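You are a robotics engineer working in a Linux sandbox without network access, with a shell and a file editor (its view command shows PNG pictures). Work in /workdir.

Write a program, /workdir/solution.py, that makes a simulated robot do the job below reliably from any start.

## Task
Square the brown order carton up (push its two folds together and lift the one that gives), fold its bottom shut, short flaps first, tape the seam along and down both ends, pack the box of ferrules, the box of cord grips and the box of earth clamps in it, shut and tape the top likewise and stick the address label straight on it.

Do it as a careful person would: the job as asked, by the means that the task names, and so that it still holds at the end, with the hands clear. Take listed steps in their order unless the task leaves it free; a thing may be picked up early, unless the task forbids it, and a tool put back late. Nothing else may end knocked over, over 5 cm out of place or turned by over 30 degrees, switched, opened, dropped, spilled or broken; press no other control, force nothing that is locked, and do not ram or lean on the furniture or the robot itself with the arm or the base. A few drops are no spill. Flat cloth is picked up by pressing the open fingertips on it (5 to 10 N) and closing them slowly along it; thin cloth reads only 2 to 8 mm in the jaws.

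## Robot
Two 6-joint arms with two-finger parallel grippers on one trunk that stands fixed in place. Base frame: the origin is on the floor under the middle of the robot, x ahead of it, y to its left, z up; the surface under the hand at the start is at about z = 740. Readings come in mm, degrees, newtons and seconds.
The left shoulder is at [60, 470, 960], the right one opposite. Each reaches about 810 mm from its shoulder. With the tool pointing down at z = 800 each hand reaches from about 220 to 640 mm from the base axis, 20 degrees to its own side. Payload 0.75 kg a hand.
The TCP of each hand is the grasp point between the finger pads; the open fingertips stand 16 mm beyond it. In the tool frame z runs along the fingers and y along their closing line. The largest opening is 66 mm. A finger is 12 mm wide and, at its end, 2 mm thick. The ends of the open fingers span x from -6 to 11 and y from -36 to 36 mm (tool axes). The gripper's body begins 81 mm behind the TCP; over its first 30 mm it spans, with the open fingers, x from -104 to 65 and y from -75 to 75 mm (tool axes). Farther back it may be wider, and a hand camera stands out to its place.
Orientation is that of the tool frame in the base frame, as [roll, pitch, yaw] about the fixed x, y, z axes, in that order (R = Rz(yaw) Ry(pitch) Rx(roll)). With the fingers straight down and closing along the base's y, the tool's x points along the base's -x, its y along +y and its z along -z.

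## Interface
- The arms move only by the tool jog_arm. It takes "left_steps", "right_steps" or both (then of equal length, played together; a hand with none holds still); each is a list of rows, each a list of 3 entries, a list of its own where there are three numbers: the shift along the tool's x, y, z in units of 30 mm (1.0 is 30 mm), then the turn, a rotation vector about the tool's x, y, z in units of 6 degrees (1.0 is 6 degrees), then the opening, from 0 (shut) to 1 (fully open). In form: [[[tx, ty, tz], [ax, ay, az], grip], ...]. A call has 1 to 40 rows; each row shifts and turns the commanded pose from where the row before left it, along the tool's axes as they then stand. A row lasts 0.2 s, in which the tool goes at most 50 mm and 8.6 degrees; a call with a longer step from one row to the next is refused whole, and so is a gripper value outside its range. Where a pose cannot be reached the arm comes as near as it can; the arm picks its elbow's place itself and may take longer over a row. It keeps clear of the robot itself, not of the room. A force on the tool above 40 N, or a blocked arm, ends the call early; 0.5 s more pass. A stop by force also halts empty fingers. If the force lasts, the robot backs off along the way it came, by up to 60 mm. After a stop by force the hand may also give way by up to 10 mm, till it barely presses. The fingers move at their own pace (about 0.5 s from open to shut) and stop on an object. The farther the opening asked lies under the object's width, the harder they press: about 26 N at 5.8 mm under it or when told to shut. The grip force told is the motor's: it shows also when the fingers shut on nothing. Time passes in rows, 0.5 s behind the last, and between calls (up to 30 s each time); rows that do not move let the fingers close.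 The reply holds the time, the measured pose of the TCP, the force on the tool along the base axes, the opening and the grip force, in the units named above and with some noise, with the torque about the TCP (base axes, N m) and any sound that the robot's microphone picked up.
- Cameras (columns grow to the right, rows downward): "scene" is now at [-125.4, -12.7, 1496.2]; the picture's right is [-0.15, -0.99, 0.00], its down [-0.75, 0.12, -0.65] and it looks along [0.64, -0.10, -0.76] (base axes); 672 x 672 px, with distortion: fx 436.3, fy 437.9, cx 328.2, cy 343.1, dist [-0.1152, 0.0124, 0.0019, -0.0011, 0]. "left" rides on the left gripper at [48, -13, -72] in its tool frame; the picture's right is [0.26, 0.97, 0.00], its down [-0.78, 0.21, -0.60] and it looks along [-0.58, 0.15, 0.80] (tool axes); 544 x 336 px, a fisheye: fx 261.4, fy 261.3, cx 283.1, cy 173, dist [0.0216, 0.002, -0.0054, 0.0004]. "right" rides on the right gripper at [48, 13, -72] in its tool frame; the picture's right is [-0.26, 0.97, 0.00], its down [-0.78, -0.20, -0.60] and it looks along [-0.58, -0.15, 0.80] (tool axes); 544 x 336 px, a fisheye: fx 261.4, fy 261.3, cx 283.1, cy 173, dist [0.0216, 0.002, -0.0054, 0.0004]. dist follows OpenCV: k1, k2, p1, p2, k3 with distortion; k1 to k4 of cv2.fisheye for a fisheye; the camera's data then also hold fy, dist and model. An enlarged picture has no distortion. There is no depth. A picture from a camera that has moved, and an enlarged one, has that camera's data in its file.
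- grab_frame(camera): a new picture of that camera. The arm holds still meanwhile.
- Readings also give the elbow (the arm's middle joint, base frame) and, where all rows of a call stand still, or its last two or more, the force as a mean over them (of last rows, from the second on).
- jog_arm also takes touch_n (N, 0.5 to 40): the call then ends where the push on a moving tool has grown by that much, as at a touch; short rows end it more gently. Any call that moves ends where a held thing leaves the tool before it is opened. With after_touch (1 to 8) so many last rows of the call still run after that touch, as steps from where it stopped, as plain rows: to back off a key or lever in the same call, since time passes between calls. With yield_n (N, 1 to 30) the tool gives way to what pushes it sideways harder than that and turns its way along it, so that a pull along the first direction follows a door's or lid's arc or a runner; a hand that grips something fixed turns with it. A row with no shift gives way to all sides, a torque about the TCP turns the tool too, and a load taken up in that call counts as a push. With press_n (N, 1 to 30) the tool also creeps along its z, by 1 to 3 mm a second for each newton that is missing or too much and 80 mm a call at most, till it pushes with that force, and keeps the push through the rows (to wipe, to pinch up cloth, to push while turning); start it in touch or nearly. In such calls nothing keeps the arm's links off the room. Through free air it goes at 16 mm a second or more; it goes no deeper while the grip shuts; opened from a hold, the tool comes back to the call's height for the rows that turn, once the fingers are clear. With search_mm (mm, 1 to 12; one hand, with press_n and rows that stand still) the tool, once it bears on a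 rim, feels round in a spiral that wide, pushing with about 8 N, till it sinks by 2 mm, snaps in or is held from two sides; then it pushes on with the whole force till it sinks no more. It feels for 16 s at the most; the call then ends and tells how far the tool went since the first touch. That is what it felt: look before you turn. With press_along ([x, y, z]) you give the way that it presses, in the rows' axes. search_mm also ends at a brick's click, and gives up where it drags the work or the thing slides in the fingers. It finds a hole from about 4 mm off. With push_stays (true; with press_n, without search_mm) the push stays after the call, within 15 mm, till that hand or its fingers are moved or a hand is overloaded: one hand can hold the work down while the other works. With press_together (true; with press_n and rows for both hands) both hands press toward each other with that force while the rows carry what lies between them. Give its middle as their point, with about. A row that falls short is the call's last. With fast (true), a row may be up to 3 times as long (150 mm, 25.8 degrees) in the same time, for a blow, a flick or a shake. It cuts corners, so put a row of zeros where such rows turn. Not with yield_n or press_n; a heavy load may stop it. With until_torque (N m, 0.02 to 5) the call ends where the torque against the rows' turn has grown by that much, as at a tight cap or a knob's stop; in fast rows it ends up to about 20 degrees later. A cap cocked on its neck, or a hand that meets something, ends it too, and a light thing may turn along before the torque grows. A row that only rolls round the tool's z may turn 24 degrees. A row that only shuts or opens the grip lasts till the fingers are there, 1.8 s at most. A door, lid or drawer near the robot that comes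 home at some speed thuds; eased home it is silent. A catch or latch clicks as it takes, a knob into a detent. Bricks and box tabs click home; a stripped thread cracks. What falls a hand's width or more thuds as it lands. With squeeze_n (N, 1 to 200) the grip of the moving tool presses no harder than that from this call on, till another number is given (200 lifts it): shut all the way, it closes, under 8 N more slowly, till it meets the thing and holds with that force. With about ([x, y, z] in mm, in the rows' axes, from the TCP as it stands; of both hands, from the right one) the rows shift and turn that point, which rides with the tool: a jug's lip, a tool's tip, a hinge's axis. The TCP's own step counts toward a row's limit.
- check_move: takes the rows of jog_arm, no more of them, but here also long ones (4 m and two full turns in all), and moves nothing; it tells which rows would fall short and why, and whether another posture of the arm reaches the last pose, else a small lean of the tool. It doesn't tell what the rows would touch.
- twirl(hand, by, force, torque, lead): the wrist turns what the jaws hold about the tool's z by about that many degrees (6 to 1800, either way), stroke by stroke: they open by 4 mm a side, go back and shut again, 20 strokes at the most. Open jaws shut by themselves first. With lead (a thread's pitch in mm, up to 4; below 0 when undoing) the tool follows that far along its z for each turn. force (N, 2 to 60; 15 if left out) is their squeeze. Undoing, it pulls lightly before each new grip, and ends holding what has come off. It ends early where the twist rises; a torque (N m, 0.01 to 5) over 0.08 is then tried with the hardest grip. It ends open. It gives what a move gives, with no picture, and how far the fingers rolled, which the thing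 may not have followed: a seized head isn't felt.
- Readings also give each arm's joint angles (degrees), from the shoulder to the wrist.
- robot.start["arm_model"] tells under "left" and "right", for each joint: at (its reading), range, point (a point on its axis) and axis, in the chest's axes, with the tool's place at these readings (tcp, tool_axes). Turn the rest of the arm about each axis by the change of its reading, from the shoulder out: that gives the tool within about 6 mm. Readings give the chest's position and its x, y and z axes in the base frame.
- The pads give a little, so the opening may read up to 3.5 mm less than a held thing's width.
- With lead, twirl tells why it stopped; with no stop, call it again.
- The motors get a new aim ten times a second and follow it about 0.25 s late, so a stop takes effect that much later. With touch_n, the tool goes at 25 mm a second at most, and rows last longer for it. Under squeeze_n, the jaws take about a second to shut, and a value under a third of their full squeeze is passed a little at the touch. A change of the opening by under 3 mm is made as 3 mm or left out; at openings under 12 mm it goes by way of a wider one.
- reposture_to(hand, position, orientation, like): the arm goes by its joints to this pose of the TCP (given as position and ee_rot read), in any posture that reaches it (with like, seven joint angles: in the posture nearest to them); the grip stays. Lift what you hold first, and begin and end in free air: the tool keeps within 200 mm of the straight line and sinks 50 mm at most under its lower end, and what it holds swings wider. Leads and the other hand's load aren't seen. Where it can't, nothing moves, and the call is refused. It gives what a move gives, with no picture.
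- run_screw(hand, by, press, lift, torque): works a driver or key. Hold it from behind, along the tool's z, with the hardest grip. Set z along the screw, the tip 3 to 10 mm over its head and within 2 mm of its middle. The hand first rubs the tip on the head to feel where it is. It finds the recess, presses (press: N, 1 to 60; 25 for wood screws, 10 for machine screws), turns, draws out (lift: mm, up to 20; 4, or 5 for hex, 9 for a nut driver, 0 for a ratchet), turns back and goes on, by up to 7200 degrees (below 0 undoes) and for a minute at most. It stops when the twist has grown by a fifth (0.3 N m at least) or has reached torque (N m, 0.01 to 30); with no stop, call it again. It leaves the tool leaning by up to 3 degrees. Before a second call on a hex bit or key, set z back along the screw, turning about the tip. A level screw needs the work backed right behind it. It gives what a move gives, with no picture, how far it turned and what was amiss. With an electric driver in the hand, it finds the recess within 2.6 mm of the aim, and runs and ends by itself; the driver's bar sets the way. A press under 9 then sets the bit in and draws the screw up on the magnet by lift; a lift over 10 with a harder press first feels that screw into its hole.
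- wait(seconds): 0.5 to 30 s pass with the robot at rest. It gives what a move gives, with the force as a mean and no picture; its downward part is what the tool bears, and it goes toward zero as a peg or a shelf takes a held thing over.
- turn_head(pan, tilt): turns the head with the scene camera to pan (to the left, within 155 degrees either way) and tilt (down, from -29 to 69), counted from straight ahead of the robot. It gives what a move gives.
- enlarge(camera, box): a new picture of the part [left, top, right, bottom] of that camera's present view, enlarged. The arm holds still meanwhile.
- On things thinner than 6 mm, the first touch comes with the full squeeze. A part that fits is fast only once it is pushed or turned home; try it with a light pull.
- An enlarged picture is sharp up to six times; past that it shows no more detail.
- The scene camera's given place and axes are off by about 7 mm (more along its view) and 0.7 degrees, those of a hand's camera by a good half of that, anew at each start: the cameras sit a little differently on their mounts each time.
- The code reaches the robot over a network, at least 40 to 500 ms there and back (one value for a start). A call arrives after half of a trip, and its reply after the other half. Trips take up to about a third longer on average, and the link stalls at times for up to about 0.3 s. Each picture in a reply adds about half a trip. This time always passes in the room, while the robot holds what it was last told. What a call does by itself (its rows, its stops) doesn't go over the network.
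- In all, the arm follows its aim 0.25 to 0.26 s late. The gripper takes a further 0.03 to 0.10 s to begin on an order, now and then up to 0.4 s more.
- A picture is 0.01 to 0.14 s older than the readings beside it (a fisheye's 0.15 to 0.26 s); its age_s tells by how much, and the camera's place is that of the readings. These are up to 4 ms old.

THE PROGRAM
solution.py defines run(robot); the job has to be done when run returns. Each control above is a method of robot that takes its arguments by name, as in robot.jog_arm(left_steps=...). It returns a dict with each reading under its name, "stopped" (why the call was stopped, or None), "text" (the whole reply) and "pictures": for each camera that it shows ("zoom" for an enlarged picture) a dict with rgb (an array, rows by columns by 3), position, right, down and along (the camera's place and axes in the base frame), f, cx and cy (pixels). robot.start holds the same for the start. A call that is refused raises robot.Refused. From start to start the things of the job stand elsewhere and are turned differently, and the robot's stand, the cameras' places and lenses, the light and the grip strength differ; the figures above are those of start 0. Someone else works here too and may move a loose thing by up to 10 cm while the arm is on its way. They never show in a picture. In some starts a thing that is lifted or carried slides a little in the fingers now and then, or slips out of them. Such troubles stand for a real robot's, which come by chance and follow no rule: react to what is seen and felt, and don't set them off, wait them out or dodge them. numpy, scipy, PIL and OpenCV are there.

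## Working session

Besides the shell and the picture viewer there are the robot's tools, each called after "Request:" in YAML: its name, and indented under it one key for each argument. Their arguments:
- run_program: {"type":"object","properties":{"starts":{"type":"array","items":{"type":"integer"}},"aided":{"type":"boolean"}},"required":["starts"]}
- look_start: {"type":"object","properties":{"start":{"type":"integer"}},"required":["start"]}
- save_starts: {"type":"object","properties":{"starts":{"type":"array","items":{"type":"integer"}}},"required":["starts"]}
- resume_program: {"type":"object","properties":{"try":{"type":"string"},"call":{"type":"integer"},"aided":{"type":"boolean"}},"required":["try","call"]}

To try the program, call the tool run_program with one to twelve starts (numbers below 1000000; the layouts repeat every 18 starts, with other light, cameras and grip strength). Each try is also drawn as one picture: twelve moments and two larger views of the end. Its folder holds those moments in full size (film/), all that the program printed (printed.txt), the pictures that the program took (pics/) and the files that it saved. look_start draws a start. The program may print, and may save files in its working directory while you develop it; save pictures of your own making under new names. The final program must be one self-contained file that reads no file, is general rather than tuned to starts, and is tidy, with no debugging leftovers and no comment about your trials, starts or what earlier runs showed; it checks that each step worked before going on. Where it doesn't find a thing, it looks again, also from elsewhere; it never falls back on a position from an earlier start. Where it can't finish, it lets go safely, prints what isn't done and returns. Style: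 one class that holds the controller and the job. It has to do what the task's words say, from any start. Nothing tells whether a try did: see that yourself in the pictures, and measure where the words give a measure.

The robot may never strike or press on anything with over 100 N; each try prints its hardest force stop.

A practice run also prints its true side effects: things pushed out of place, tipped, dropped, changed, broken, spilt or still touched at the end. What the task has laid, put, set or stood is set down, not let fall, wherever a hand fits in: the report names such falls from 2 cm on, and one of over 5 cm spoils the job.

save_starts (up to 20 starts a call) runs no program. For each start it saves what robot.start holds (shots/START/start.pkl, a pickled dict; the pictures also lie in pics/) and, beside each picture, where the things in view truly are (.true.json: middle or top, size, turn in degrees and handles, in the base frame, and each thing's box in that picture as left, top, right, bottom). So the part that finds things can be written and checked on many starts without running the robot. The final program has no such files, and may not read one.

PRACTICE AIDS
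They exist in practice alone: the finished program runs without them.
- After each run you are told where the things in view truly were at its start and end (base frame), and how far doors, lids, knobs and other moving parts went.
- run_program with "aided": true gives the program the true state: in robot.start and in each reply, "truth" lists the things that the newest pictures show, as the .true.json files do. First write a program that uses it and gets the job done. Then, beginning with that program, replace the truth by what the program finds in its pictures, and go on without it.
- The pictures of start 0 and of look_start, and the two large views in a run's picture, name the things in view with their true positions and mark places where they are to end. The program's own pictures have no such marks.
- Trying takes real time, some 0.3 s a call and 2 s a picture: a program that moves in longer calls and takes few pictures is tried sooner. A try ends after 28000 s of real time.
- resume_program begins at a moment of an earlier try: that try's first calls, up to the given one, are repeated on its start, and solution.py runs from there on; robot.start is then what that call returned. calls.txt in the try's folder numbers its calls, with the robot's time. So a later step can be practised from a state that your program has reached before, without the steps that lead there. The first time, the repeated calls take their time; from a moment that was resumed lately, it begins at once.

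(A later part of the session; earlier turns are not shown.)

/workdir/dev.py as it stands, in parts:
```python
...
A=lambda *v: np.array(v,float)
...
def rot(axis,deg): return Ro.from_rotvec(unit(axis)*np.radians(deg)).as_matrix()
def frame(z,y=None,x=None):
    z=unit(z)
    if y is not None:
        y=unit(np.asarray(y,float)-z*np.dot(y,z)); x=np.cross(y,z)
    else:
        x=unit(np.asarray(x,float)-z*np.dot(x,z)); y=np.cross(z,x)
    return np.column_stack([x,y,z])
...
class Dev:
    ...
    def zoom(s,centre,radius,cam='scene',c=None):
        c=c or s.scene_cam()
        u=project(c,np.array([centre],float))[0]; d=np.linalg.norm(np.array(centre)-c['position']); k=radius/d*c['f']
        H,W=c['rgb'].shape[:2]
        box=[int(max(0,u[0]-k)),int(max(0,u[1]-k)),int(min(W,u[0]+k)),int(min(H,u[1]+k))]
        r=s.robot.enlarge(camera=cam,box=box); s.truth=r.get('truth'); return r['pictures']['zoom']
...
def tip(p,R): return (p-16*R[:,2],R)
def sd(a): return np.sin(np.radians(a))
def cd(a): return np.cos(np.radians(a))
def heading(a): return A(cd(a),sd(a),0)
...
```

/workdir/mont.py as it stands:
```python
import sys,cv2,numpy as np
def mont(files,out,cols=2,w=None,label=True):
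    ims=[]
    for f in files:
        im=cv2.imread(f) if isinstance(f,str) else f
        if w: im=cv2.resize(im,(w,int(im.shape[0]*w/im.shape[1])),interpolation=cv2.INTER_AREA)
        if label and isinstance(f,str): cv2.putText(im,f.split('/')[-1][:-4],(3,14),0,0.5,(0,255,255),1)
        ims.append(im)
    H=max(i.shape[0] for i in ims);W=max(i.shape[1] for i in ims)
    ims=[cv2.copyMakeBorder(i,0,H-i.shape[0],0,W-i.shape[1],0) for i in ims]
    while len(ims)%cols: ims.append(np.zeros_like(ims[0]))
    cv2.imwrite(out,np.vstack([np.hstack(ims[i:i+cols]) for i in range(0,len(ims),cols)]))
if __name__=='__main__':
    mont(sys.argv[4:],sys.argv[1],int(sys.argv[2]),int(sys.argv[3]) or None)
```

Request:
resume_program:
  try: "044_start3"
  call: 72
  aided: true

```text
start 3: the program ran to its end; ended at 203 s after 35 calls; force stops 0; side effects: none; picture: runs/047_start3/film.png
truly, at the start (base frame, mm): brown order carton middle [385.0, -100.0, 742.0], turned -75.0 degrees; box of ferrules middle [299.0, 115.0, 765.0], turned -87.0 degrees; brown order carton inside top [337.0, -113.0, 813.0], turned -75.0 degrees; box of cord grips middle [391.0, 115.0, 766.0], turned -94.0 degrees; box of earth clamps middle [483.0, 115.0, 764.0], turned -88.0 degrees; address label middle [470.0, 266.0, 815.0], turned -87.0 degrees; order tray middle [391.0, 115.0, 745.0], turned -90.0 degrees; brown order carton left bottom flap middle [293.0, -93.0, 748.0], turned to 0.0 degrees (shut 90.0, open 0.0); brown order carton front bottom flap middle [297.0, -124.0, 742.0], turned to 0.0 degrees (shut 90.0, open 0.0); brown order carton left wall middle [377.0, -71.0, 748.0], turned to 2.0 degrees (shut 90.0, open 0.0); label feeder middle [503.0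, 268.0, 777.0], turned -87.0 degrees; brown order carton left top flap middle [462.0, -48.0, 748.0], turned to 0.0 degrees (shut 90.0, open 0.0); brown order carton back bottom flap middle [333.0, -259.0, 751.0], turned to 0.0 degrees (shut 90.0, open 0.0); brown order carton front top flap middle [473.0, -76.0, 742.0], turned to 0.0 degrees (shut 90.0, open 0.0); brown order carton back wall middle [421.0, -235.0, 751.0], turned to 178.0 degrees (shut 90.0, open 0.0); brown order carton back top flap middle [510.0, -211.0, 751.0], turned to 0.0 degrees (shut 90.0, open 0.0)
truly, at the end (base frame, mm): brown order carton middle [393.0, -72.0, 866.0], turned 173.0 degrees; box of ferrules middle [299.0, 115.0, 765.0], turned -87.0 degrees; brown order carton inside top [384.0, -143.0, 916.0], turned 173.0 degrees; box of cord grips middle [391.0, 115.0, 766.0], turned -94.0 degrees; box of earth clamps middle [483.0, 115.0, 764.0], turned -88.0 degrees; address label middle [470.0, 266.0, 815.0], turned -87.0 degrees; brown order carton back bottom flap middle [369.0, -213.0, 958.0], turned to 1.5 degrees (shut 90.0, open 0.0); brown order carton left bottom flap middle [447.0, -150.0, 925.0], turned to 78.7 degrees (shut 90.0, open 0.0); brown order carton front bottom flap middle [393.0, -72.0, 958.0], turned to 0.1 degrees (shut 90.0, open 0.0); brown order carton right bottom flap middle [313.0, -135.0, 931.0], turned to 68.5 degrees (shut 90.0, open 0.0); brown order carton left wall middle [482.0, -156.0, 866.0], turned to 87.8 degrees (shut 90.0, open 0.0); brown order carton back wall middle [369.0, -214.0, 866.0], turned to 92.2 degrees (shut 90.0, open 0.0); brown order carton right wall middle [280.0, -130.0, 866.0], turned to 87.8 degrees (shut 90.0,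 open 0.0); brown order carton left top flap middle [482.0, -156.0, 779.0], turned to 0.0 degrees (shut 90.0, open 0.0); brown order carton back top flap middle [369.0, -214.0, 775.0], turned to -1.3 degrees (shut 90.0, open 0.0); brown order carton front top flap middle [393.0, -73.0, 775.0], turned to 1.2 degrees (shut 90.0, open 0.0)
truly, parts that move: brown order carton left bottom flap turns from 90 (shut) to 0 (open) degrees: 0 at the start, -1.6 to 130.9 on the way, 78.7 at the end; brown order carton front bottom flap turns from 90 (shut) to 0 (open) degrees: 0 at the start, 0 to 0.1 on the way, 0.1 at the end; brown order carton left wall turns from 90 (shut) to 0 (open) degrees: 2 at the start, 2 to 88.5 on the way, 87.8 at the end; brown order carton left top flap turns from 90 (shut) to 0 (open) degrees: 0 at the start, 0 to 0 on the way, 0 at the end; brown order carton back bottom flap turns from 90 (shut) to 0 (open) degrees: 0 at the start, -0.7 to 12.7 on the way, 1.5 at the end; brown order carton front top flap turns from 90 (shut) to 0 (open) degrees: 0 at the start, 0 to 6.5 on the way, 1.2 at the end; brown order carton back wall turns from 90 (shut) to 0 (open) degrees: 178 at the start, 91.5 to 178 on the way, 92.2 at the end; brown order carton back top flap turns from 90 (shut) to 0 (open) degrees: 0 at the start, -6.5 to 1.6 on the way, -1.3 at the end
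state restored (0.29999999999998295, '130.7_200_353.pkl')
t142 r err [-1.6 -1.5 -0.1] F [-7.9 -3.3  0.2] w 2.7   C theta 86.2 ([396.0, -84.0, 868.0], 178.0, 89) {'right B': 52.7, 'back T': 1.3}
t146 r err [-2.1  1.6 -0.7] F [4.5 4.4 5.2] w 66.0   C theta 86.8 ([408.0, -83.0, 866.0], 177.0, 90) {'right B': 50.0, 'back T': 1.1, 'front T': 1.3}
t149 r err [2.2 0.8 9.1] F [1.9 1.6 9.6] w 65.1   C theta 87.1 ([407.0, -83.0, 867.0], 177.0, 90) {'right B': 77.6, 'front T': 1.4}
t152 r err [ 3.3  2.3 14.3] F [ 0.5  0.5 15.9] w 65.7   C theta 87.2 ([408.0, -81.0, 866.0], 177.0, 90) {'right B': 115.0, 'back B': 10.0, 'front T': 3.2}
t155 r err [ 9.1  3.9 25.3] F [ 4.6  2.7 30.2] w 65.7   C theta 87.2 ([408.0, -81.0, 866.0], 177.0, 90) {'right B': 120.2, 'back B': 12.7, 'front T': 3.3}
t158 r err [-1.8 -3.8 -3.8] F [-2.1 -3.4 -1.1] w 65.4   C theta 87.1 ([404.0, -78.0, 866.0], 178.0, 90) {'right B': 110.6, 'back B': 4.0, 'front T': 1.7}
t162 r err [ -4.1  -0.7 -11.2] F [ 0.4  1.6 -4. ] w 65.4   C theta 87.4 ([402.0, -78.0, 866.0], 177.0, 90) {'back B': 1.2, 'right B': 69.4, 'front T': 1.6}
t172 r err [-0.9  1.3  8. ] F [-0.6  0.5 11.1] w 4.8   C theta 88.5 ([404.0, -76.0, 870.0], 172.0, 91) {'left B': 44.5, 'back B': 5.0, 'right B': 73.2, 'back T': -2.4}
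t176 r err [ 2.3 -4.3  5.6] F [-3.7 -4.3  3.2] w 66.0   C theta 87.3 ([391.0, -75.0, 866.0], 173.0, 90) {'left B': 42.0, 'right B': 68.5}
t179 r err [ 3.4 -1.5 11.9] F [ 0.9 -0.6 10.4] w 65.4   C theta 87.2 ([391.0, -74.0, 866.0], 173.0, 90) {'left B': 70.6, 'right B': 68.5, 'front T': 1.6}
t182 r err [ 4.4 -0.2 15.6] F [ 1.  -1.1 14. ] w 65.4   C theta 87.8 ([391.0, -71.0, 866.0], 172.0, 90) {'left B': 125.4, 'back B': 2.3, 'right B': 68.6, 'back T': -2.1, 'front T': 3.1}
t184 r err [ 2.8  4.6 28.2] F [-5.8 -2.7 26.4] w 64.8   C theta 87.5 ([393.0, -66.0, 866.0], 172.0, 90) {'left B': 129.0, 'back B': 1.3, 'right B': 68.5, 'back T': -6.2, 'front T': 6.4}
t184 r err [ 2.8  4.6 28.2] F [-5.8 -2.7 26.4] w 64.8   C theta 87.6 ([393.0, -66.0, 866.0], 172.0, 90) {'left B': 130.9, 'back B': 1.6, 'right B': 68.5, 'back T': -6.5, 'front T': 6.5}
t199 r err [-1.2 -3.  -5. ] F [ 0.5 -0.4 -0.7] w 65.7   C theta 87.8 ([392.0, -72.0, 866.0], 172.0, 90) {'left B': 119.7, 'back B': 1.5, 'right B': 68.5, 'back T': -1.3, 'front T': 1.2}
t202 r err [ -1.7  -1.8 -12.2] F [ 2.6  1.4 -4.4] w 65.7   C theta 87.8 ([393.0, -72.0, 866.0], 173.0, 90) {'back B': 1.5, 'left B': 78.7, 'right B': 68.5, 'back T': -1.3, 'front T': 1.2}
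```

```bash
cd /workdir; python3 mont.py v/a.png 3 448 $(ls runs/047_start3/pics/*zoom.png | sed -n '3p;4p;5p;8p;12p;15p')
```

```text
(no output)
```

View /workdir/v/a.png

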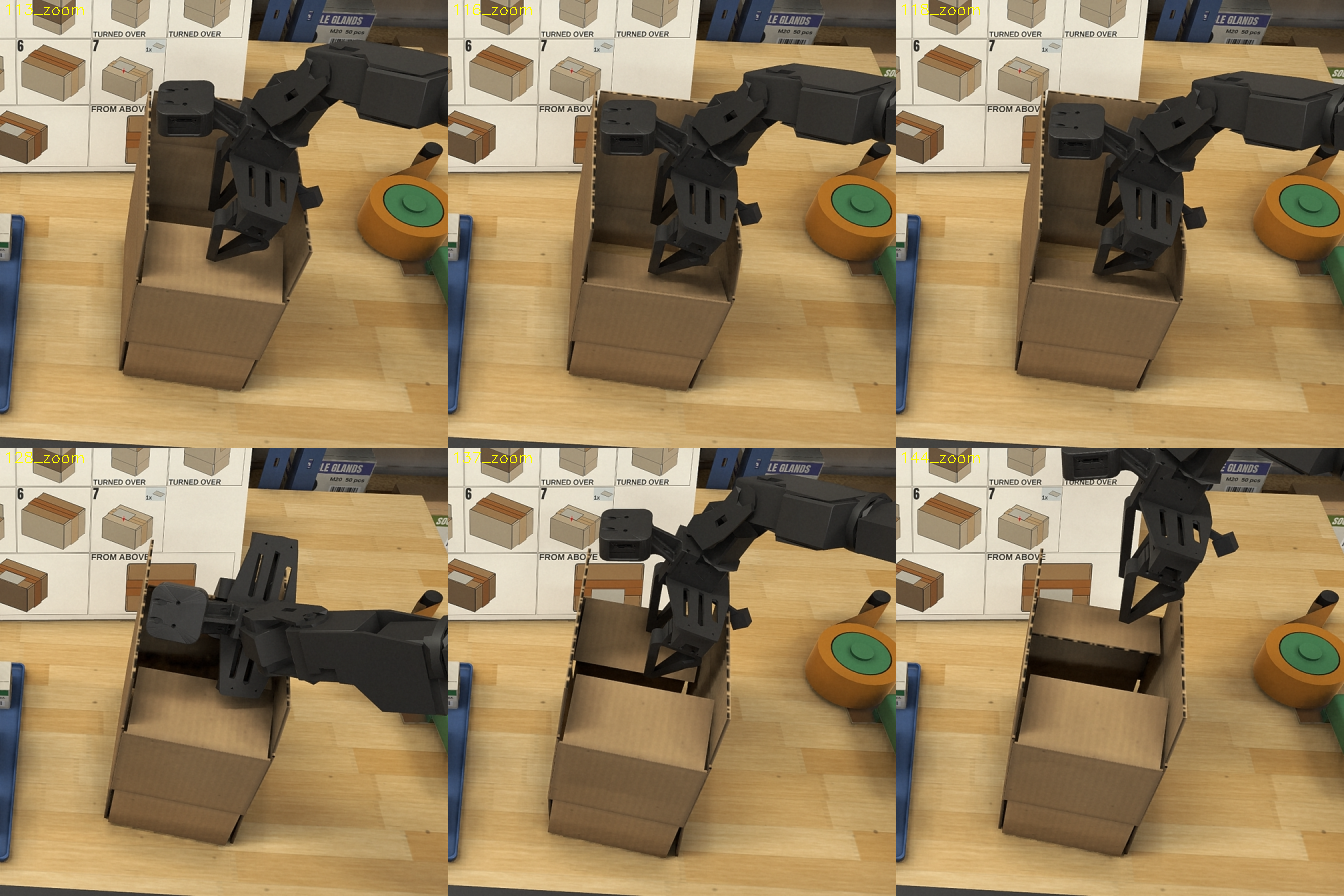

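```bash
cd /workdir
ls v | head -100; ls runs/002_start0/pics runs/017_start0/pics/*.png runs/018*/pics/*.png runs/019*/pics/*.png | head -80
```

```text
a.png
b.png
m0.png
m1.png
runs/017_start0/pics/000_left.png
runs/017_start0/pics/000_right.png
runs/017_start0/pics/000_scene.png
runs/017_start0/pics/005_scene.png
runs/017_start0/pics/006_zoom.png
runs/017_start0/pics/008_zoom.png
runs/017_start0/pics/012_zoom.png
runs/017_start0/pics/014_zoom.png
runs/017_start0/pics/017_zoom.png
runs/017_start0/pics/019_zoom.png
runs/018_start0/pics/020_zoom.png
runs/018_start0/pics/023_scene.png
runs/018_start0/pics/024_zoom.png
runs/018_start0/pics/026_zoom.png
runs/018_start0/pics/029_zoom.png
runs/018_start0/pics/031_zoom.png
runs/019_start0/pics/021_zoom.png
runs/019_start0/pics/022_scene.png
runs/019_start0/pics/023_zoom.png
runs/019_start0/pics/025_zoom.png
runs/019_start0/pics/028_zoom.png
runs/019_start0/pics/030_zoom.png
runs/019_start0/pics/032_zoom.png
runs/019_start0/pics/035_zoom.png
runs/019_start0/pics/037_zoom.png
runs/019_start0/pics/040_zoom.png

runs/002_start0/pics:
000_left.json
000_left.png
000_right.json
000_right.png
000_scene.json
000_scene.png
002_scene.json
002_scene.png
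003_zoom.json
003_zoom.png
004_zoom.json
004_zoom.png
005_zoom.json
005_zoom.png
006_zoom.json
006_zoom.png
007_zoom.json
007_zoom.png
008_zoom.json
008_zoom.png
009_zoom.json
009_zoom.png
010_zoom.json
010_zoom.png
```

```bash
cd /workdir; python3 mont.py v/a.png 4 400 runs/002_start0/pics/00[3-9]_zoom.png runs/002_start0/pics/010_zoom.png runs/019_start0/pics/021_zoom.png runs/019_start0/pics/028_zoom.png runs/018_start0/pics/026_zoom.png runs/018_start0/pics/031_zoom.png; for i in 018 019 020 021 022 023 024 025; do ls -d runs/$i*; done
```

```text
runs/018_start0
runs/019_start0
runs/020_start0
runs/021_start0
runs/022_start0
runs/023_start0
runs/024_start0
runs/025_start0
```

View /workdir/v/a.png

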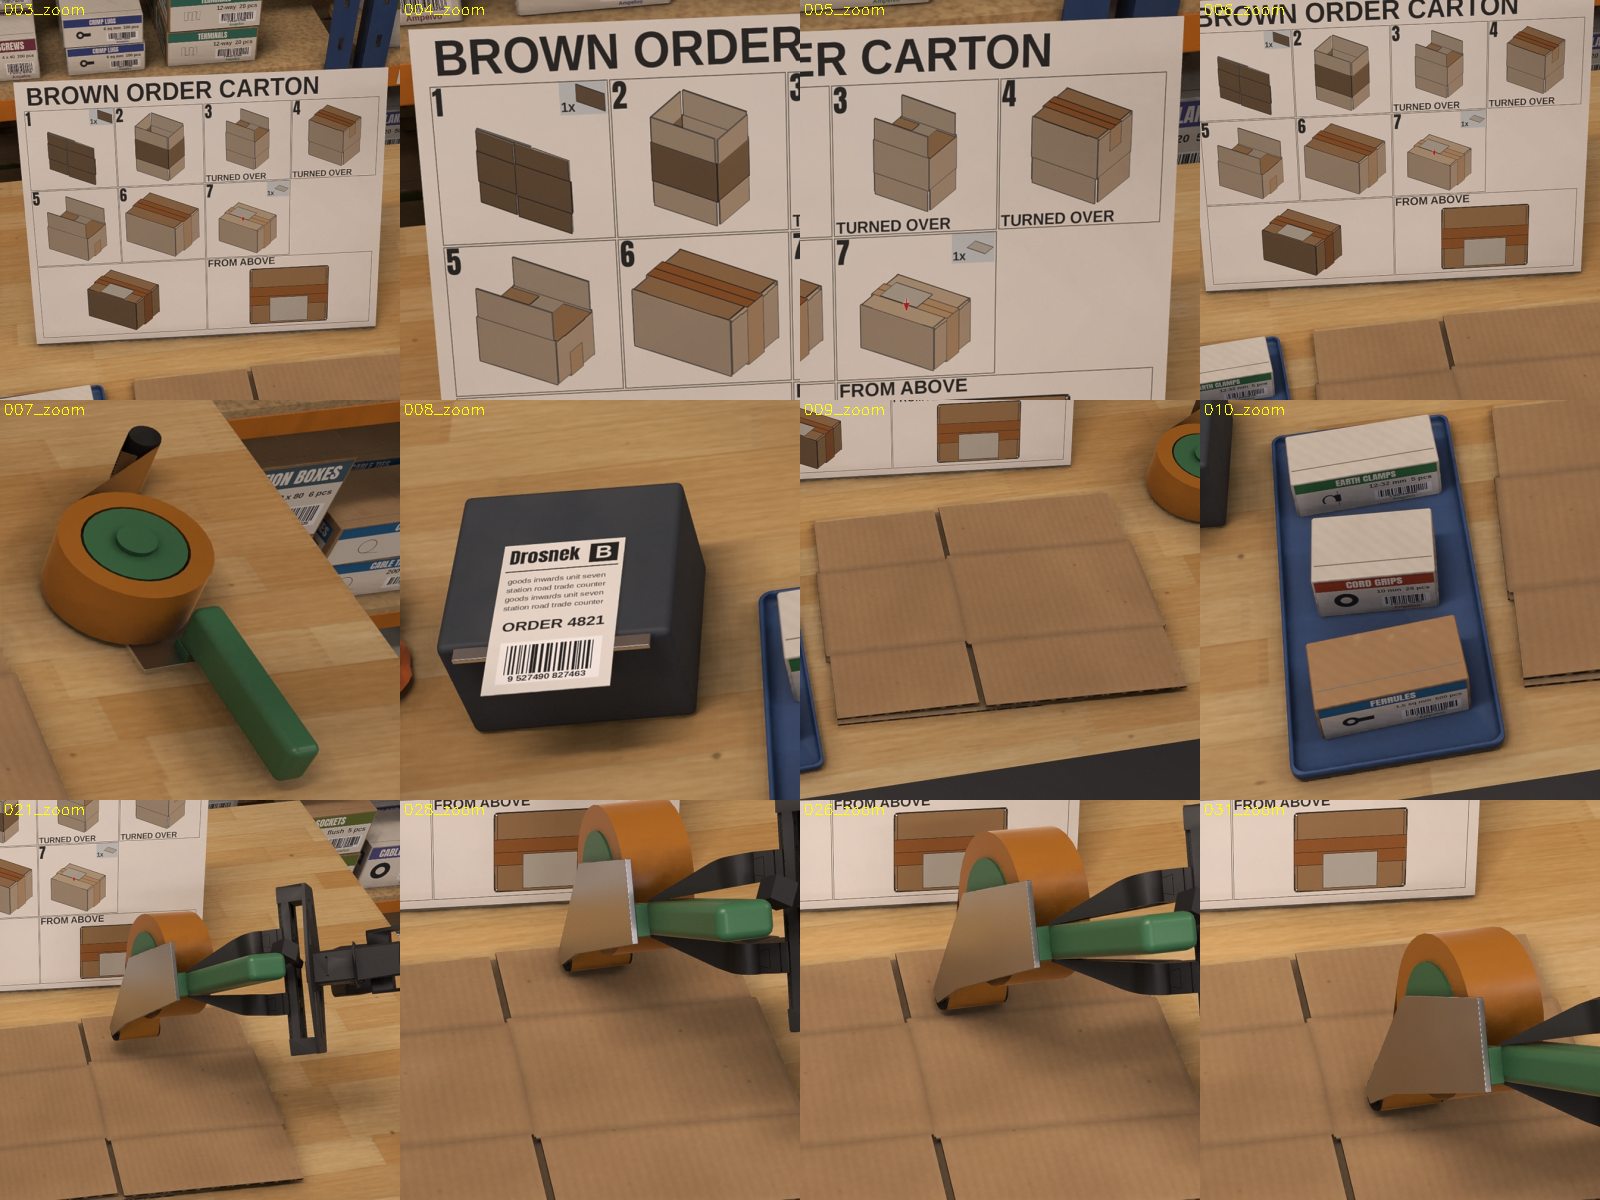

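```bash
cd /workdir; tail -2 runs/047_start3/calls.txt; cat > solution.py <<'E'
import sys; sys.path.insert(0,'/workdir')
from dev import *
def run(robot):
    d=Dev(robot)
    def look():
        d.brief(); d.zoom(A(390,-160,900),230); return d.carton()
    go=lambda way,**k: d.go(right=way,quiet=True,**k)
    for s,top in ((1,35),(-1,50)):
        th,c,T=look(); a=heading(c['yaw']+180); b=np.cross(Z,a); C=A(*T['inside']['top'][:2],923)
        i=s*b; ax=np.cross(Z,i); H=C-72*i
        R0=frame(-Z,x=-a); sg=-np.sign(R0[:,1]@i)
        def at(ph,r,al=None,w=0):
            R=rot(ax,ph if al is None else al)@R0
            return (H+r*rot(ax,ph)@Z-R@A(0,sg*w/2,16),R)
        d.goq(right=at(0,100)+(.7,),quiet=True)
        go([at(0,45),(None,None,0),None,None],v=15,rest=2)
        go([at(ph,45) for ph in range(5,top+1,5)],w=5,rest=2); look()
        if s==1:
            go([at(top+3*k,45-k,top-k*3,4*k)+(k*4.5/66+.08,) for k in range(1,7)],w=8,rest=1); look()
            go([at(53+5*k,39,17-k*3,24+5*k)+((35+5*k)/66,) for k in range(1,7)],w=8,rest=1); look()
            go([at(100,39,0,54)],v=6,rest=3); look()
        else:
            go([at(top,45,top-k*5,66*(k-1)/6)+(min(1,k/6),) for k in range(1,8)],w=8,rest=1); look()
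            go([at(60,42,0,66),at(75,40,0,66),at(100,39,0,66)],v=6,rest=3); look()
            go([(C-8*Z+16*Z,R0,.5)],v=6,rest=3); look()
        go([(d.cmd['right'][0]+100*Z,None)],v=10,rest=2)
    look()
E
```

```text
106 202.4 s jog_arm
107 202.7 s enlarge
```

Request:
resume_program:
  try: "047_start3"
  call: 106
  aided: true

```text
start 3: the program crashed; ended at 226 s after 14 calls; force stops 0; side effects: none; picture: runs/048_start3/film.png
truly, at the start (base frame, mm): brown order carton middle [385.0, -100.0, 742.0], turned -75.0 degrees; box of ferrules middle [299.0, 115.0, 765.0], turned -87.0 degrees; brown order carton inside top [337.0, -113.0, 813.0], turned -75.0 degrees; box of cord grips middle [391.0, 115.0, 766.0], turned -94.0 degrees; box of earth clamps middle [483.0, 115.0, 764.0], turned -88.0 degrees; address label middle [470.0, 266.0, 815.0], turned -87.0 degrees; order tray middle [391.0, 115.0, 745.0], turned -90.0 degrees; brown order carton left bottom flap middle [293.0, -93.0, 748.0], turned to 0.0 degrees (shut 90.0, open 0.0); brown order carton front bottom flap middle [297.0, -124.0, 742.0], turned to 0.0 degrees (shut 90.0, open 0.0); brown order carton left wall middle [377.0, -71.0, 748.0], turned to 2.0 degrees (shut 90.0, open 0.0); label feeder middle [503.0, 268.0, 777.0], turned -87.0 degrees; brown order carton left top flap middle [462.0, -48.0, 748.0], turned to 0.0 degrees (shut 90.0, open 0.0); brown order carton back bottom flap middle [333.0, -259.0, 751.0], turned to 0.0 degrees (shut 90.0, open 0.0); brown order carton front top flap middle [473.0, -76.0, 742.0], turned to 0.0 degrees (shut 90.0, open 0.0); brown order carton back wall middle [421.0, -235.0, 751.0], turned to 178.0 degrees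 (shut 90.0, open 0.0); brown order carton back top flap middle [510.0, -211.0, 751.0], turned to 0.0 degrees (shut 90.0, open 0.0)
truly, at the end (base frame, mm): brown order carton middle [400.0, -39.0, 866.0], turned 171.0 degrees; box of ferrules middle [299.0, 115.0, 765.0], turned -87.0 degrees; brown order carton inside top [388.0, -110.0, 916.0], turned 171.0 degrees; box of cord grips middle [391.0, 115.0, 766.0], turned -94.0 degrees; box of earth clamps middle [483.0, 115.0, 764.0], turned -88.0 degrees; address label middle [470.0, 266.0, 815.0], turned -87.0 degrees; brown order carton back bottom flap middle [376.0, -180.0, 958.0], turned to 1.5 degrees (shut 90.0, open 0.0); brown order carton right bottom flap middle [320.0, -99.0, 931.0], turned to 68.6 degrees (shut 90.0, open 0.0); brown order carton left bottom flap middle [454.0, -120.0, 925.0], turned to 78.6 degrees (shut 90.0, open 0.0); brown order carton front bottom flap middle [400.0, -39.0, 958.0], turned to 0.1 degrees (shut 90.0, open 0.0); brown order carton back wall middle [376.0, -181.0, 866.0], turned to 90.4 degrees (shut 90.0, open 0.0); brown order carton left wall middle [488.0, -126.0, 866.0], turned to 89.6 degrees (shut 90.0, open 0.0); brown order carton right wall middle [287.0, -93.0, 866.0], turned to 89.6 degrees (shut 90.0, open 0.0); brown order carton back top flap middle [376.0, -181.0, 775.0], turned to -0.8 degrees (shut 90.0, open 0.0); brown order carton left top flap middle [488.0, -126.0, 779.0], turned to 0.0 degrees (shut 90.0, open 0.0); brown order carton right top flap middle [287.0, -93.0, 779.0], turned to -0.0 degrees (shut 90.0, open 0.0)
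truly, parts that move: brown order carton left bottom flap turns from 90 (shut) to 0 (open) degrees: 0 at the start, -1.6 to 130.9 on the way, 78.6 at the end; brown order carton front bottom flap turns from 90 (shut) to 0 (open) degrees: 0 at the start, 0 to 0.1 on the way, 0.1 at the end; brown order carton left wall turns from 90 (shut) to 0 (open) degrees: 2 at the start, 2 to 90.8 on the way, 89.6 at the end; brown order carton left top flap turns from 90 (shut) to 0 (open) degrees: 0 at the start, 0 to 0 on the way, 0 at the end; brown order carton back bottom flap turns from 90 (shut) to 0 (open) degrees: 0 at the start, -0.7 to 12.7 on the way, 1.5 at the end; brown order carton front top flap turns from 90 (shut) to 0 (open) degrees: 0 at the start, 0 to 6.5 on the way, 1.2 at the end; brown order carton back wall turns from 90 (shut) to 0 (open) degrees: 178 at the start, 89.1 to 178 on the way, 90.4 at the end; brown order carton back top flap turns from 90 (shut) to 0 (open) degrees: 0 at the start, -6.5 to 1.6 on the way, -0.8 at the end
state restored (0.10000000000002274, '202.4_200_413.pkl')
t202 r err [ -1.7  -1.8 -12.2] F [ 1.5  1.7 -4.2] w 65.7   C theta 87.8 ([393.0, -72.0, 866.0], 173.0, 90) {'back B': 1.5, 'left B': 78.7, 'right B': 68.5, 'back T': -1.3, 'front T': 1.2}
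t214 r err [ 1.  -4.3  8.4] F [-6.4 -9.3  7.8] w 9.6   C theta 90.8 ([396.0, -62.0, 865.0], 170.0, 89) {'back B': 10.8, 'left B': 78.8, 'right B': 69.2}
t216 r err [-1.   0.  -6.7] F [7.1 8.1 0.6] w 32.1   C theta 89.6 ([400.0, -39.0, 866.0], 171.0, 90) {'back B': 1.6, 'left B': 78.6, 'right B': 68.6}
t219 r err [-1.2 -0.4 -7.7] F [ 7.4  7.8 -0.5] w 65.1   C theta 89.6 ([400.0, -39.0, 866.0], 171.0, 90) {'back B': 1.5, 'left B': 78.6, 'right B': 68.6}
t221 r err [-0.7 -1.1  0.7] F [ 0.3 -0.2 -0.1] w 65.1   C theta 89.6 ([400.0, -39.0, 866.0], 171.0, 90) {'back B': 1.5, 'left B': 78.6, 'right B': 68.6}
t225 r err [-1.5 -0.6 -9.8] F [ 0.6  1.1 -3.3] w 65.1   C theta 89.6 ([400.0, -39.0, 866.0], 171.0, 90) {'back B': 1.5, 'right B': 68.6, 'left B': 78.6}
Traceback (most recent call last):
  File "solution.py", line 15, in run
    d.goq(right=at(0,100)+(.7,),quiet=True)
    ~~~~~^^^^^^^^^^^^^^^^^^^^^^^^^^^^^^^^^^
  File "/workdir/dev.py", line 160, in _goq
    ways={h:s.jway(h,*x,flip=flip) for h,x in (('left',left),('right',right)) if x is not None}
            ~~~~~~^^^^^^^^^^^^^^^^
  File "/workdir/dev.py", line 156, in _jway
    assert q1 is not None and np.all((q1>LIM[:,0])&(q1<LIM[:,1])),(h,q1)
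           ^^^^^^^^^^^^^^^^^^^^^^^^^^^^^^^^^^^^^^^^^^^^^^^^^^^^^^
AssertionError: ('right', None)
```

```bash
cd /workdir
cat > solution.py <<'E'
import sys; sys.path.insert(0,'/workdir')
from dev import *
def run(robot):
    d=Dev(robot)
    def look():
        d.brief(); d.zoom(A(390,-160,900),230); return d.carton()
    go=lambda way,**k: d.go(right=way,quiet=True,**k)
    th,c,T=look(); a=heading(c['yaw']+180); b=np.cross(Z,a); C=A(*T['inside']['top'][:2],919)
    i=a; ax=np.cross(Z,i); H=C-100*i
    def at(ph,r,t):
        R=frame(i*sd(t)-Z*cd(t),x=-i); return (H+r*rot(ax,ph)@Z-R@A(6,0,16),R)
    d.goq(right=at(20,110,30)+(0,),quiet=True)
    go([at(55,50,30),at(90,42,30),at(120,42,30)],v=8,rest=2); look()
    for ph,t in ((135,30),(145,25),(155,18),(165,12)):
        go([at(ph,44,t)],v=6,rest=2); look()
    go([at(135,44,25),at(90,44,30),at(20,110,30)],v=10,rest=2); look()
E
```

```text
(no output)
```

Request:
resume_program:
  try: "047_start3"
  call: 106
  aided: true

```text
start 3: the program ran to its end; ended at 226 s after 15 calls; force stops 0; side effects: none; picture: runs/049_start3/film.png
truly, at the start (base frame, mm): brown order carton middle [385.0, -100.0, 742.0], turned -75.0 degrees; box of ferrules middle [299.0, 115.0, 765.0], turned -87.0 degrees; brown order carton inside top [337.0, -113.0, 813.0], turned -75.0 degrees; box of cord grips middle [391.0, 115.0, 766.0], turned -94.0 degrees; box of earth clamps middle [483.0, 115.0, 764.0], turned -88.0 degrees; address label middle [470.0, 266.0, 815.0], turned -87.0 degrees; order tray middle [391.0, 115.0, 745.0], turned -90.0 degrees; brown order carton left bottom flap middle [293.0, -93.0, 748.0], turned to 0.0 degrees (shut 90.0, open 0.0); brown order carton front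 bottom flap middle [297.0, -124.0, 742.0], turned to 0.0 degrees (shut 90.0, open 0.0); brown order carton left wall middle [377.0, -71.0, 748.0], turned to 2.0 degrees (shut 90.0, open 0.0); label feeder middle [503.0, 268.0, 777.0], turned -87.0 degrees; brown order carton left top flap middle [462.0, -48.0, 748.0], turned to 0.0 degrees (shut 90.0, open 0.0); brown order carton back bottom flap middle [333.0, -259.0, 751.0], turned to 0.0 degrees (shut 90.0, open 0.0); brown order carton front top flap middle [473.0, -76.0, 742.0], turned to 0.0 degrees (shut 90.0, open 0.0); brown order carton back wall middle [421.0, -235.0, 751.0], turned to 178.0 degrees (shut 90.0, open 0.0); brown order carton back top flap middle [510.0, -211.0, 751.0], turned to 0.0 degrees (shut 90.0, open 0.0)
truly, at the end (base frame, mm): brown order carton middle [394.0, -76.0, 866.0], turned 173.0 degrees; box of ferrules middle [299.0, 115.0, 765.0], turned -87.0 degrees; brown order carton inside top [385.0, -147.0, 916.0], turned 173.0 degrees; box of cord grips middle [391.0, 115.0, 766.0], turned -94.0 degrees; box of earth clamps middle [483.0, 115.0, 764.0], turned -88.0 degrees; address label middle [470.0, 266.0, 815.0], turned -87.0 degrees; brown order carton right bottom flap middle [316.0, -140.0, 922.0], turned to 83.3 degrees (shut 90.0, open 0.0); brown order carton back bottom flap middle [370.0, -217.0, 958.0], turned to 1.2 degrees (shut 90.0, open 0.0); brown order carton front bottom flap middle [394.0, -76.0, 958.0], turned to 0.4 degrees (shut 90.0, open 0.0); brown order carton left bottom flap middle [449.0, -154.0, 925.0], turned to 78.6 degrees (shut 90.0, open 0.0); brown order carton right wall middle [281.0, -134.0, 866.0], turned to 87.3 degrees (shut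 90.0, open 0.0); brown order carton back wall middle [370.0, -217.0, 866.0], turned to 92.7 degrees (shut 90.0, open 0.0); brown order carton left wall middle [483.0, -160.0, 866.0], turned to 87.3 degrees (shut 90.0, open 0.0); brown order carton right top flap middle [281.0, -134.0, 779.0], turned to -0.0 degrees (shut 90.0, open 0.0); brown order carton back top flap middle [370.0, -217.0, 775.0], turned to 0.7 degrees (shut 90.0, open 0.0); brown order carton front top flap middle [394.0, -76.0, 775.0], turned to 0.6 degrees (shut 90.0, open 0.0)
truly, parts that move: brown order carton left bottom flap turns from 90 (shut) to 0 (open) degrees: 0 at the start, 0 to 78.7 on the way, 78.6 at the end; brown order carton front bottom flap turns from 90 (shut) to 0 (open) degrees: 0 at the start, 0 to 0.8 on the way, 0.4 at the end; brown order carton left wall turns from 90 (shut) to 0 (open) degrees: 2 at the start, 2 to 87.8 on the way, 87.3 at the end; brown order carton left top flap turns from 90 (shut) to 0 (open) degrees: 0 at the start, 0 to 0 on the way, 0 at the end; brown order carton back bottom flap turns from 90 (shut) to 0 (open) degrees: 0 at the start, 0 to 4.5 on the way, 1.2 at the end; brown order carton front top flap turns from 90 (shut) to 0 (open) degrees: 0 at the start, 0 to 1.2 on the way, 0.6 at the end; brown order carton back wall turns from 90 (shut) to 0 (open) degrees: 178 at the start, 92.2 to 178 on the way, 92.7 at the end; brown order carton back top flap turns from 90 (shut) to 0 (open) degrees: 0 at the start, -1.3 to 0.7 on the way, 0.7 at the end
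state restored (0.10000000000002274, '202.4_200_413.pkl')
t202 r err [ -1.7  -1.8 -12.2] F [ 1.5  1.7 -4.2] w 65.7   C theta 87.8 ([393.0, -72.0, 866.0], 173.0, 90) {'back B': 1.5, 'left B': 78.7, 'right B': 68.5, 'back T': -1.3, 'front T': 1.2}
t213 r err [ 3.4 -1.  10.3] F [-0.3  0.8 11.3] w 0.0   C theta 87.8 ([392.0, -72.0, 866.0], 173.0, 90) {'right B': 105.4, 'back B': 1.5, 'left B': 78.7}
t215 r err [ 7.9  1.2 20.3] F [ 1.1  3.  24.9] w 0.0   C theta 87.8 ([392.0, -72.0, 866.0], 173.0, 90) {'right B': 105.7, 'back B': 3.1, 'left B': 78.7}
t217 r err [ 6.3  1.  22.9] F [-0.1 -1.4 28. ] w 0.0   C theta 87.8 ([392.0, -72.0, 867.0], 173.0, 90) {'right B': 111.7, 'back B': 2.6, 'left B': 78.7}
t219 r err [ 3.3  3.5 25.1] F [-3.3 -6.  25.6] w 0.0   C theta 87.8 ([392.0, -72.0, 866.0], 173.0, 90) {'right B': 121.4, 'back B': 3.9, 'left B': 78.7}
t221 r err [ 3.2  4.8 26.8] F [-5.3 -5.4 29.3] w 0.0   C theta 87.8 ([392.0, -72.0, 866.0], 173.0, 90) {'right B': 132.0, 'back B': 4.5, 'left B': 78.7}
t226 r err [-0.6 -2.1 -7.7] F [ 0.2  0.6 -4.1] w 0.0   C theta 87.3 ([394.0, -76.0, 866.0], 173.0, 90) {'right B': 83.3, 'back B': 1.2, 'left B': 78.6}
```

```bash
cd /workdir; tail -2 runs/049_start3/calls.txt; cat > solution.py <<'E'
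import sys; sys.path.insert(0,'/workdir')
from dev import *
def run(robot):
    d=Dev(robot)
    def look():
        d.brief(); d.zoom(A(390,-160,900),230); return d.carton()
    go=lambda way,**k: d.go(right=way,quiet=True,**k)
    th,c,T=look(); a=heading(c['yaw']+180); b=np.cross(Z,a); C=A(*T['inside']['top'][:2],919)
    i=-a; H=C-100*i+12*b; R=rot(a,3)@frame(-Z,x=-b)
    d.goq(right=tip(H+24*i+90*Z,R)+(0,),quiet=True)
    for z in (-25,-35,-45):
        go([tip(H+24*i+z*Z,R)],v=8,rest=2); look()
    go([tip(H+24*i+100*Z,R)],v=12,rest=2)
    th,c,T=look(); a=heading(c['yaw']+180); b=np.cross(Z,a); C=A(*T['inside']['top'][:2],923)
    i=b; ax=np.cross(Z,i); H=C-72*i
    R0=frame(-Z,x=-a); sg=-np.sign(R0[:,1]@i)
    def at(ph,r,al=None,w=0):
        R=rot(ax,ph if al is None else al)@R0
        return (H+r*rot(ax,ph)@Z-R@A(0,sg*w/2,16),R)
    d.goq(right=at(0,100)+(.7,),quiet=True)
    go([at(0,30),(None,None,0),None,None],v=15,rest=2)
    for ph in (10,20,30):
        go([at(ph,30)],w=3,rest=2); look()
E
```

```text
120 225.8 s jog_arm
121 226.1 s enlarge
```

Request:
resume_program:
  try: "049_start3"
  call: 120
  aided: true

```text
start 3: the program ran to its end; ended at 259 s after 19 calls; force stops 0; side effects: oc carton back bottom is still touched; picture: runs/050_start3/film.png
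truly, at the start (base frame, mm): brown order carton middle [385.0, -100.0, 742.0], turned -75.0 degrees; box of ferrules middle [299.0, 115.0, 765.0], turned -87.0 degrees; brown order carton inside top [337.0, -113.0, 813.0], turned -75.0 degrees; box of cord grips middle [391.0, 115.0, 766.0], turned -94.0 degrees; box of earth clamps middle [483.0, 115.0, 764.0], turned -88.0 degrees; address label middle [470.0, 266.0, 815.0], turned -87.0 degrees; order tray middle [391.0, 115.0, 745.0], turned -90.0 degrees; brown order carton left bottom flap middle [293.0, -93.0, 748.0], turned to 0.0 degrees (shut 90.0, open 0.0); brown order carton front bottom flap middle [297.0, -124.0, 742.0], turned to 0.0 degrees (shut 90.0, open 0.0); brown order carton left wall middle [377.0, -71.0, 748.0], turned to 2.0 degrees (shut 90.0, open 0.0); label feeder middle [503.0, 268.0, 777.0], turned -87.0 degrees; brown order carton left top flap middle [462.0, -48.0, 748.0], turned to 0.0 degrees (shut 90.0, open 0.0); brown order carton back bottom flap middle [333.0, -259.0, 751.0], turned to 0.0 degrees (shut 90.0, open 0.0); brown order carton front top flap middle [473.0, -76.0, 742.0], turned to 0.0 degrees (shut 90.0, open 0.0); brown order carton back wall middle [421.0, -235.0, 751.0], turned to 178.0 degrees (shut 90.0, open 0.0); brown order carton back top flap middle [510.0, -211.0, 751.0], turned to 0.0 degrees (shut 90.0, open 0.0)
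truly, at the end (base frame, mm): brown order carton middle [427.0, -82.0, 866.0], turned 168.0 degrees; box of ferrules middle [299.0, 115.0, 765.0], turned -87.0 degrees; brown order carton inside top [412.0, -152.0, 917.0], turned 168.0 degrees; box of cord grips middle [391.0, 115.0, 766.0], turned -94.0 degrees; box of earth clamps middle [483.0, 115.0, 764.0], turned -88.0 degrees; address label middle [470.0, 266.0, 815.0], turned -87.0 degrees; brown order carton back bottom flap middle [402.0, -212.0, 957.0], turned to 17.4 degrees (shut 90.0, open 0.0); brown order carton left bottom flap middle [478.0, -167.0, 923.0], turned to 82.9 degrees (shut 90.0, open 0.0); brown order carton right bottom flap middle [348.0, -138.0, 927.0], turned to 76.5 degrees (shut 90.0, open 0.0); brown order carton back wall middle [400.0, -223.0, 868.0], turned to 89.0 degrees (shut 90.0, open 0.0); brown order carton front bottom flap middle [427.0, -82.0, 958.0], turned to 0.4 degrees (shut 90.0, open 0.0); brown order carton left wall middle [513.0, -174.0, 867.0], turned to 90.9 degrees (shut 90.0, open 0.0); brown order carton right wall middle [314.0, -132.0, 867.0], turned to 90.9 degrees (shut 90.0, open 0.0); brown order carton back top flap middle [400.0, -224.0, 776.0], turned to 1.0 degrees (shut 90.0, open 0.0); brown order carton left top flap middle [513.0, -175.0, 780.0], turned to 0.0 degrees (shut 90.0, open 0.0); brown order carton right top flap middle [314.0, -133.0, 780.0], turned to 0.0 degrees (shut 90.0, open 0.0)
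truly, parts that move: brown order carton left bottom flap turns from 90 (shut) to 0 (open) degrees: 0 at the start, 0 to 139 on the way, 82.9 at the end; brown order carton front bottom flap turns from 90 (shut) to 0 (open) degrees: 0 at the start, 0 to 0.8 on the way, 0.4 at the end; brown order carton left wall turns from 90 (shut) to 0 (open) degrees: 2 at the start, 2 to 90.9 on the way, 90.9 at the end; brown order carton left top flap turns from 90 (shut) to 0 (open) degrees: 0 at the start, 0 to 0 on the way, 0 at the end; brown order carton back bottom flap turns from 90 (shut) to 0 (open) degrees: 0 at the start, 0 to 17.4 on the way, 17.4 at the end; brown order carton front top flap turns from 90 (shut) to 0 (open) degrees: 0 at the start, 0 to 1.2 on the way, 1.1 at the end; brown order carton back wall turns from 90 (shut) to 0 (open) degrees: 178 at the start, 89 to 178 on the way, 89 at the end; brown order carton back top flap turns from 90 (shut) to 0 (open) degrees: 0 at the start, -1.3 to 1.8 on the way, 1 at the end
state restored (0.39999999999997726, '225.8_200_319.pkl')
t226 r err [-0.7 -2.2 -7.7] F [ 0.6  1.4 -4.5] w 0.0   C theta 87.3 ([394.0, -76.0, 866.0], 173.0, 90) {'right B': 83.3, 'back B': 1.2, 'left B': 78.6}
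t236 r err [ 1.6 -0.5 10.7] F [0.7 0.4 8.5] w 0.0   C theta 87.3 ([395.0, -75.0, 866.0], 173.0, 90) {'left B': 126.3, 'back B': 1.2, 'right B': 83.2, 'front T': 1.2}
t238 r err [0.  0.2 7.5] F [0.1 0.8 6.9] w 0.0   C theta 87.3 ([400.0, -76.0, 870.0], 173.0, 90) {'left B': 135.9, 'back B': 1.2, 'right B': 83.1, 'front T': 1.2}
t240 r err [-0.3  0.6  7.6] F [-0.1  0.7  4.9] w 0.0   C theta 87.3 ([407.0, -77.0, 875.0], 173.0, 90) {'left B': 139.0, 'back B': 1.2, 'right B': 82.8, 'front T': 1.2}
t244 r err [-3.3 -0.4 -4.7] F [-5.  -4.9 -3.9] w 0.0   C theta 87.3 ([428.0, -81.0, 866.0], 171.0, 90) {'left B': 82.4, 'back B': 1.2, 'right B': 82.5, 'front T': 1.1}
t254 r err [-0.9 -1.4  3.4] F [-4.8 -4.7  2.2] w 2.7   C theta 88.9 ([428.0, -86.0, 866.0], 169.0, 90) {'back B': 7.4, 'left B': 82.3, 'right B': 75.3, 'back T': 1.8}
t256 r err [-0.1 -2.8  3.6] F [-5.2 -4.9  1.6] w 3.3   C theta 90.4 ([427.0, -85.0, 866.0], 168.0, 90) {'back B': 13.9, 'left B': 82.3, 'right B': 75.7, 'back T': 1.1}
t258 r err [ 0.9 -3.2  6.7] F [-5.1 -6.3  5.3] w 6.3   C theta 90.9 ([427.0, -82.0, 866.0], 168.0, 89) {'back B': 17.2, 'left B': 82.8, 'right B': 76.4}
```

```bash
cd /workdir
cat > solution.py <<'E'
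import sys; sys.path.insert(0,'/workdir')
from dev import *
def run(robot):
    d=Dev(robot)
    def look():
        d.brief(); d.zoom(A(390,-160,900),230); return d.carton()
    go=lambda way,**k: d.go(right=way,quiet=True,**k)
    for s in (1,-1):
        th,c,T=look(); a=heading(c['yaw']+180); b=np.cross(Z,a); C=A(*T['inside']['top'][:2],919)
        i=s*a; H=C-100*i+5*b; R=rot(np.cross(Z,i),-12)@frame(-Z,x=-b); sg=np.sign(R[:,1]@i)
        at=lambda dd,z,w:(H+dd*i+z*Z-R@A(0,sg*w/2,16),R,w/66)
        d.goq(right=at(45,90,66),quiet=True)
        go([at(45,-32,66)],v=10,rest=2); look()
        for w in (40,30,24,18):
            go([at(w-8,-32,w)],v=3,rest=3); look()
        go([at(45,-32,66),at(45,90,66)],v=10,rest=1)
    look()
E
```

```text
(no output)
```

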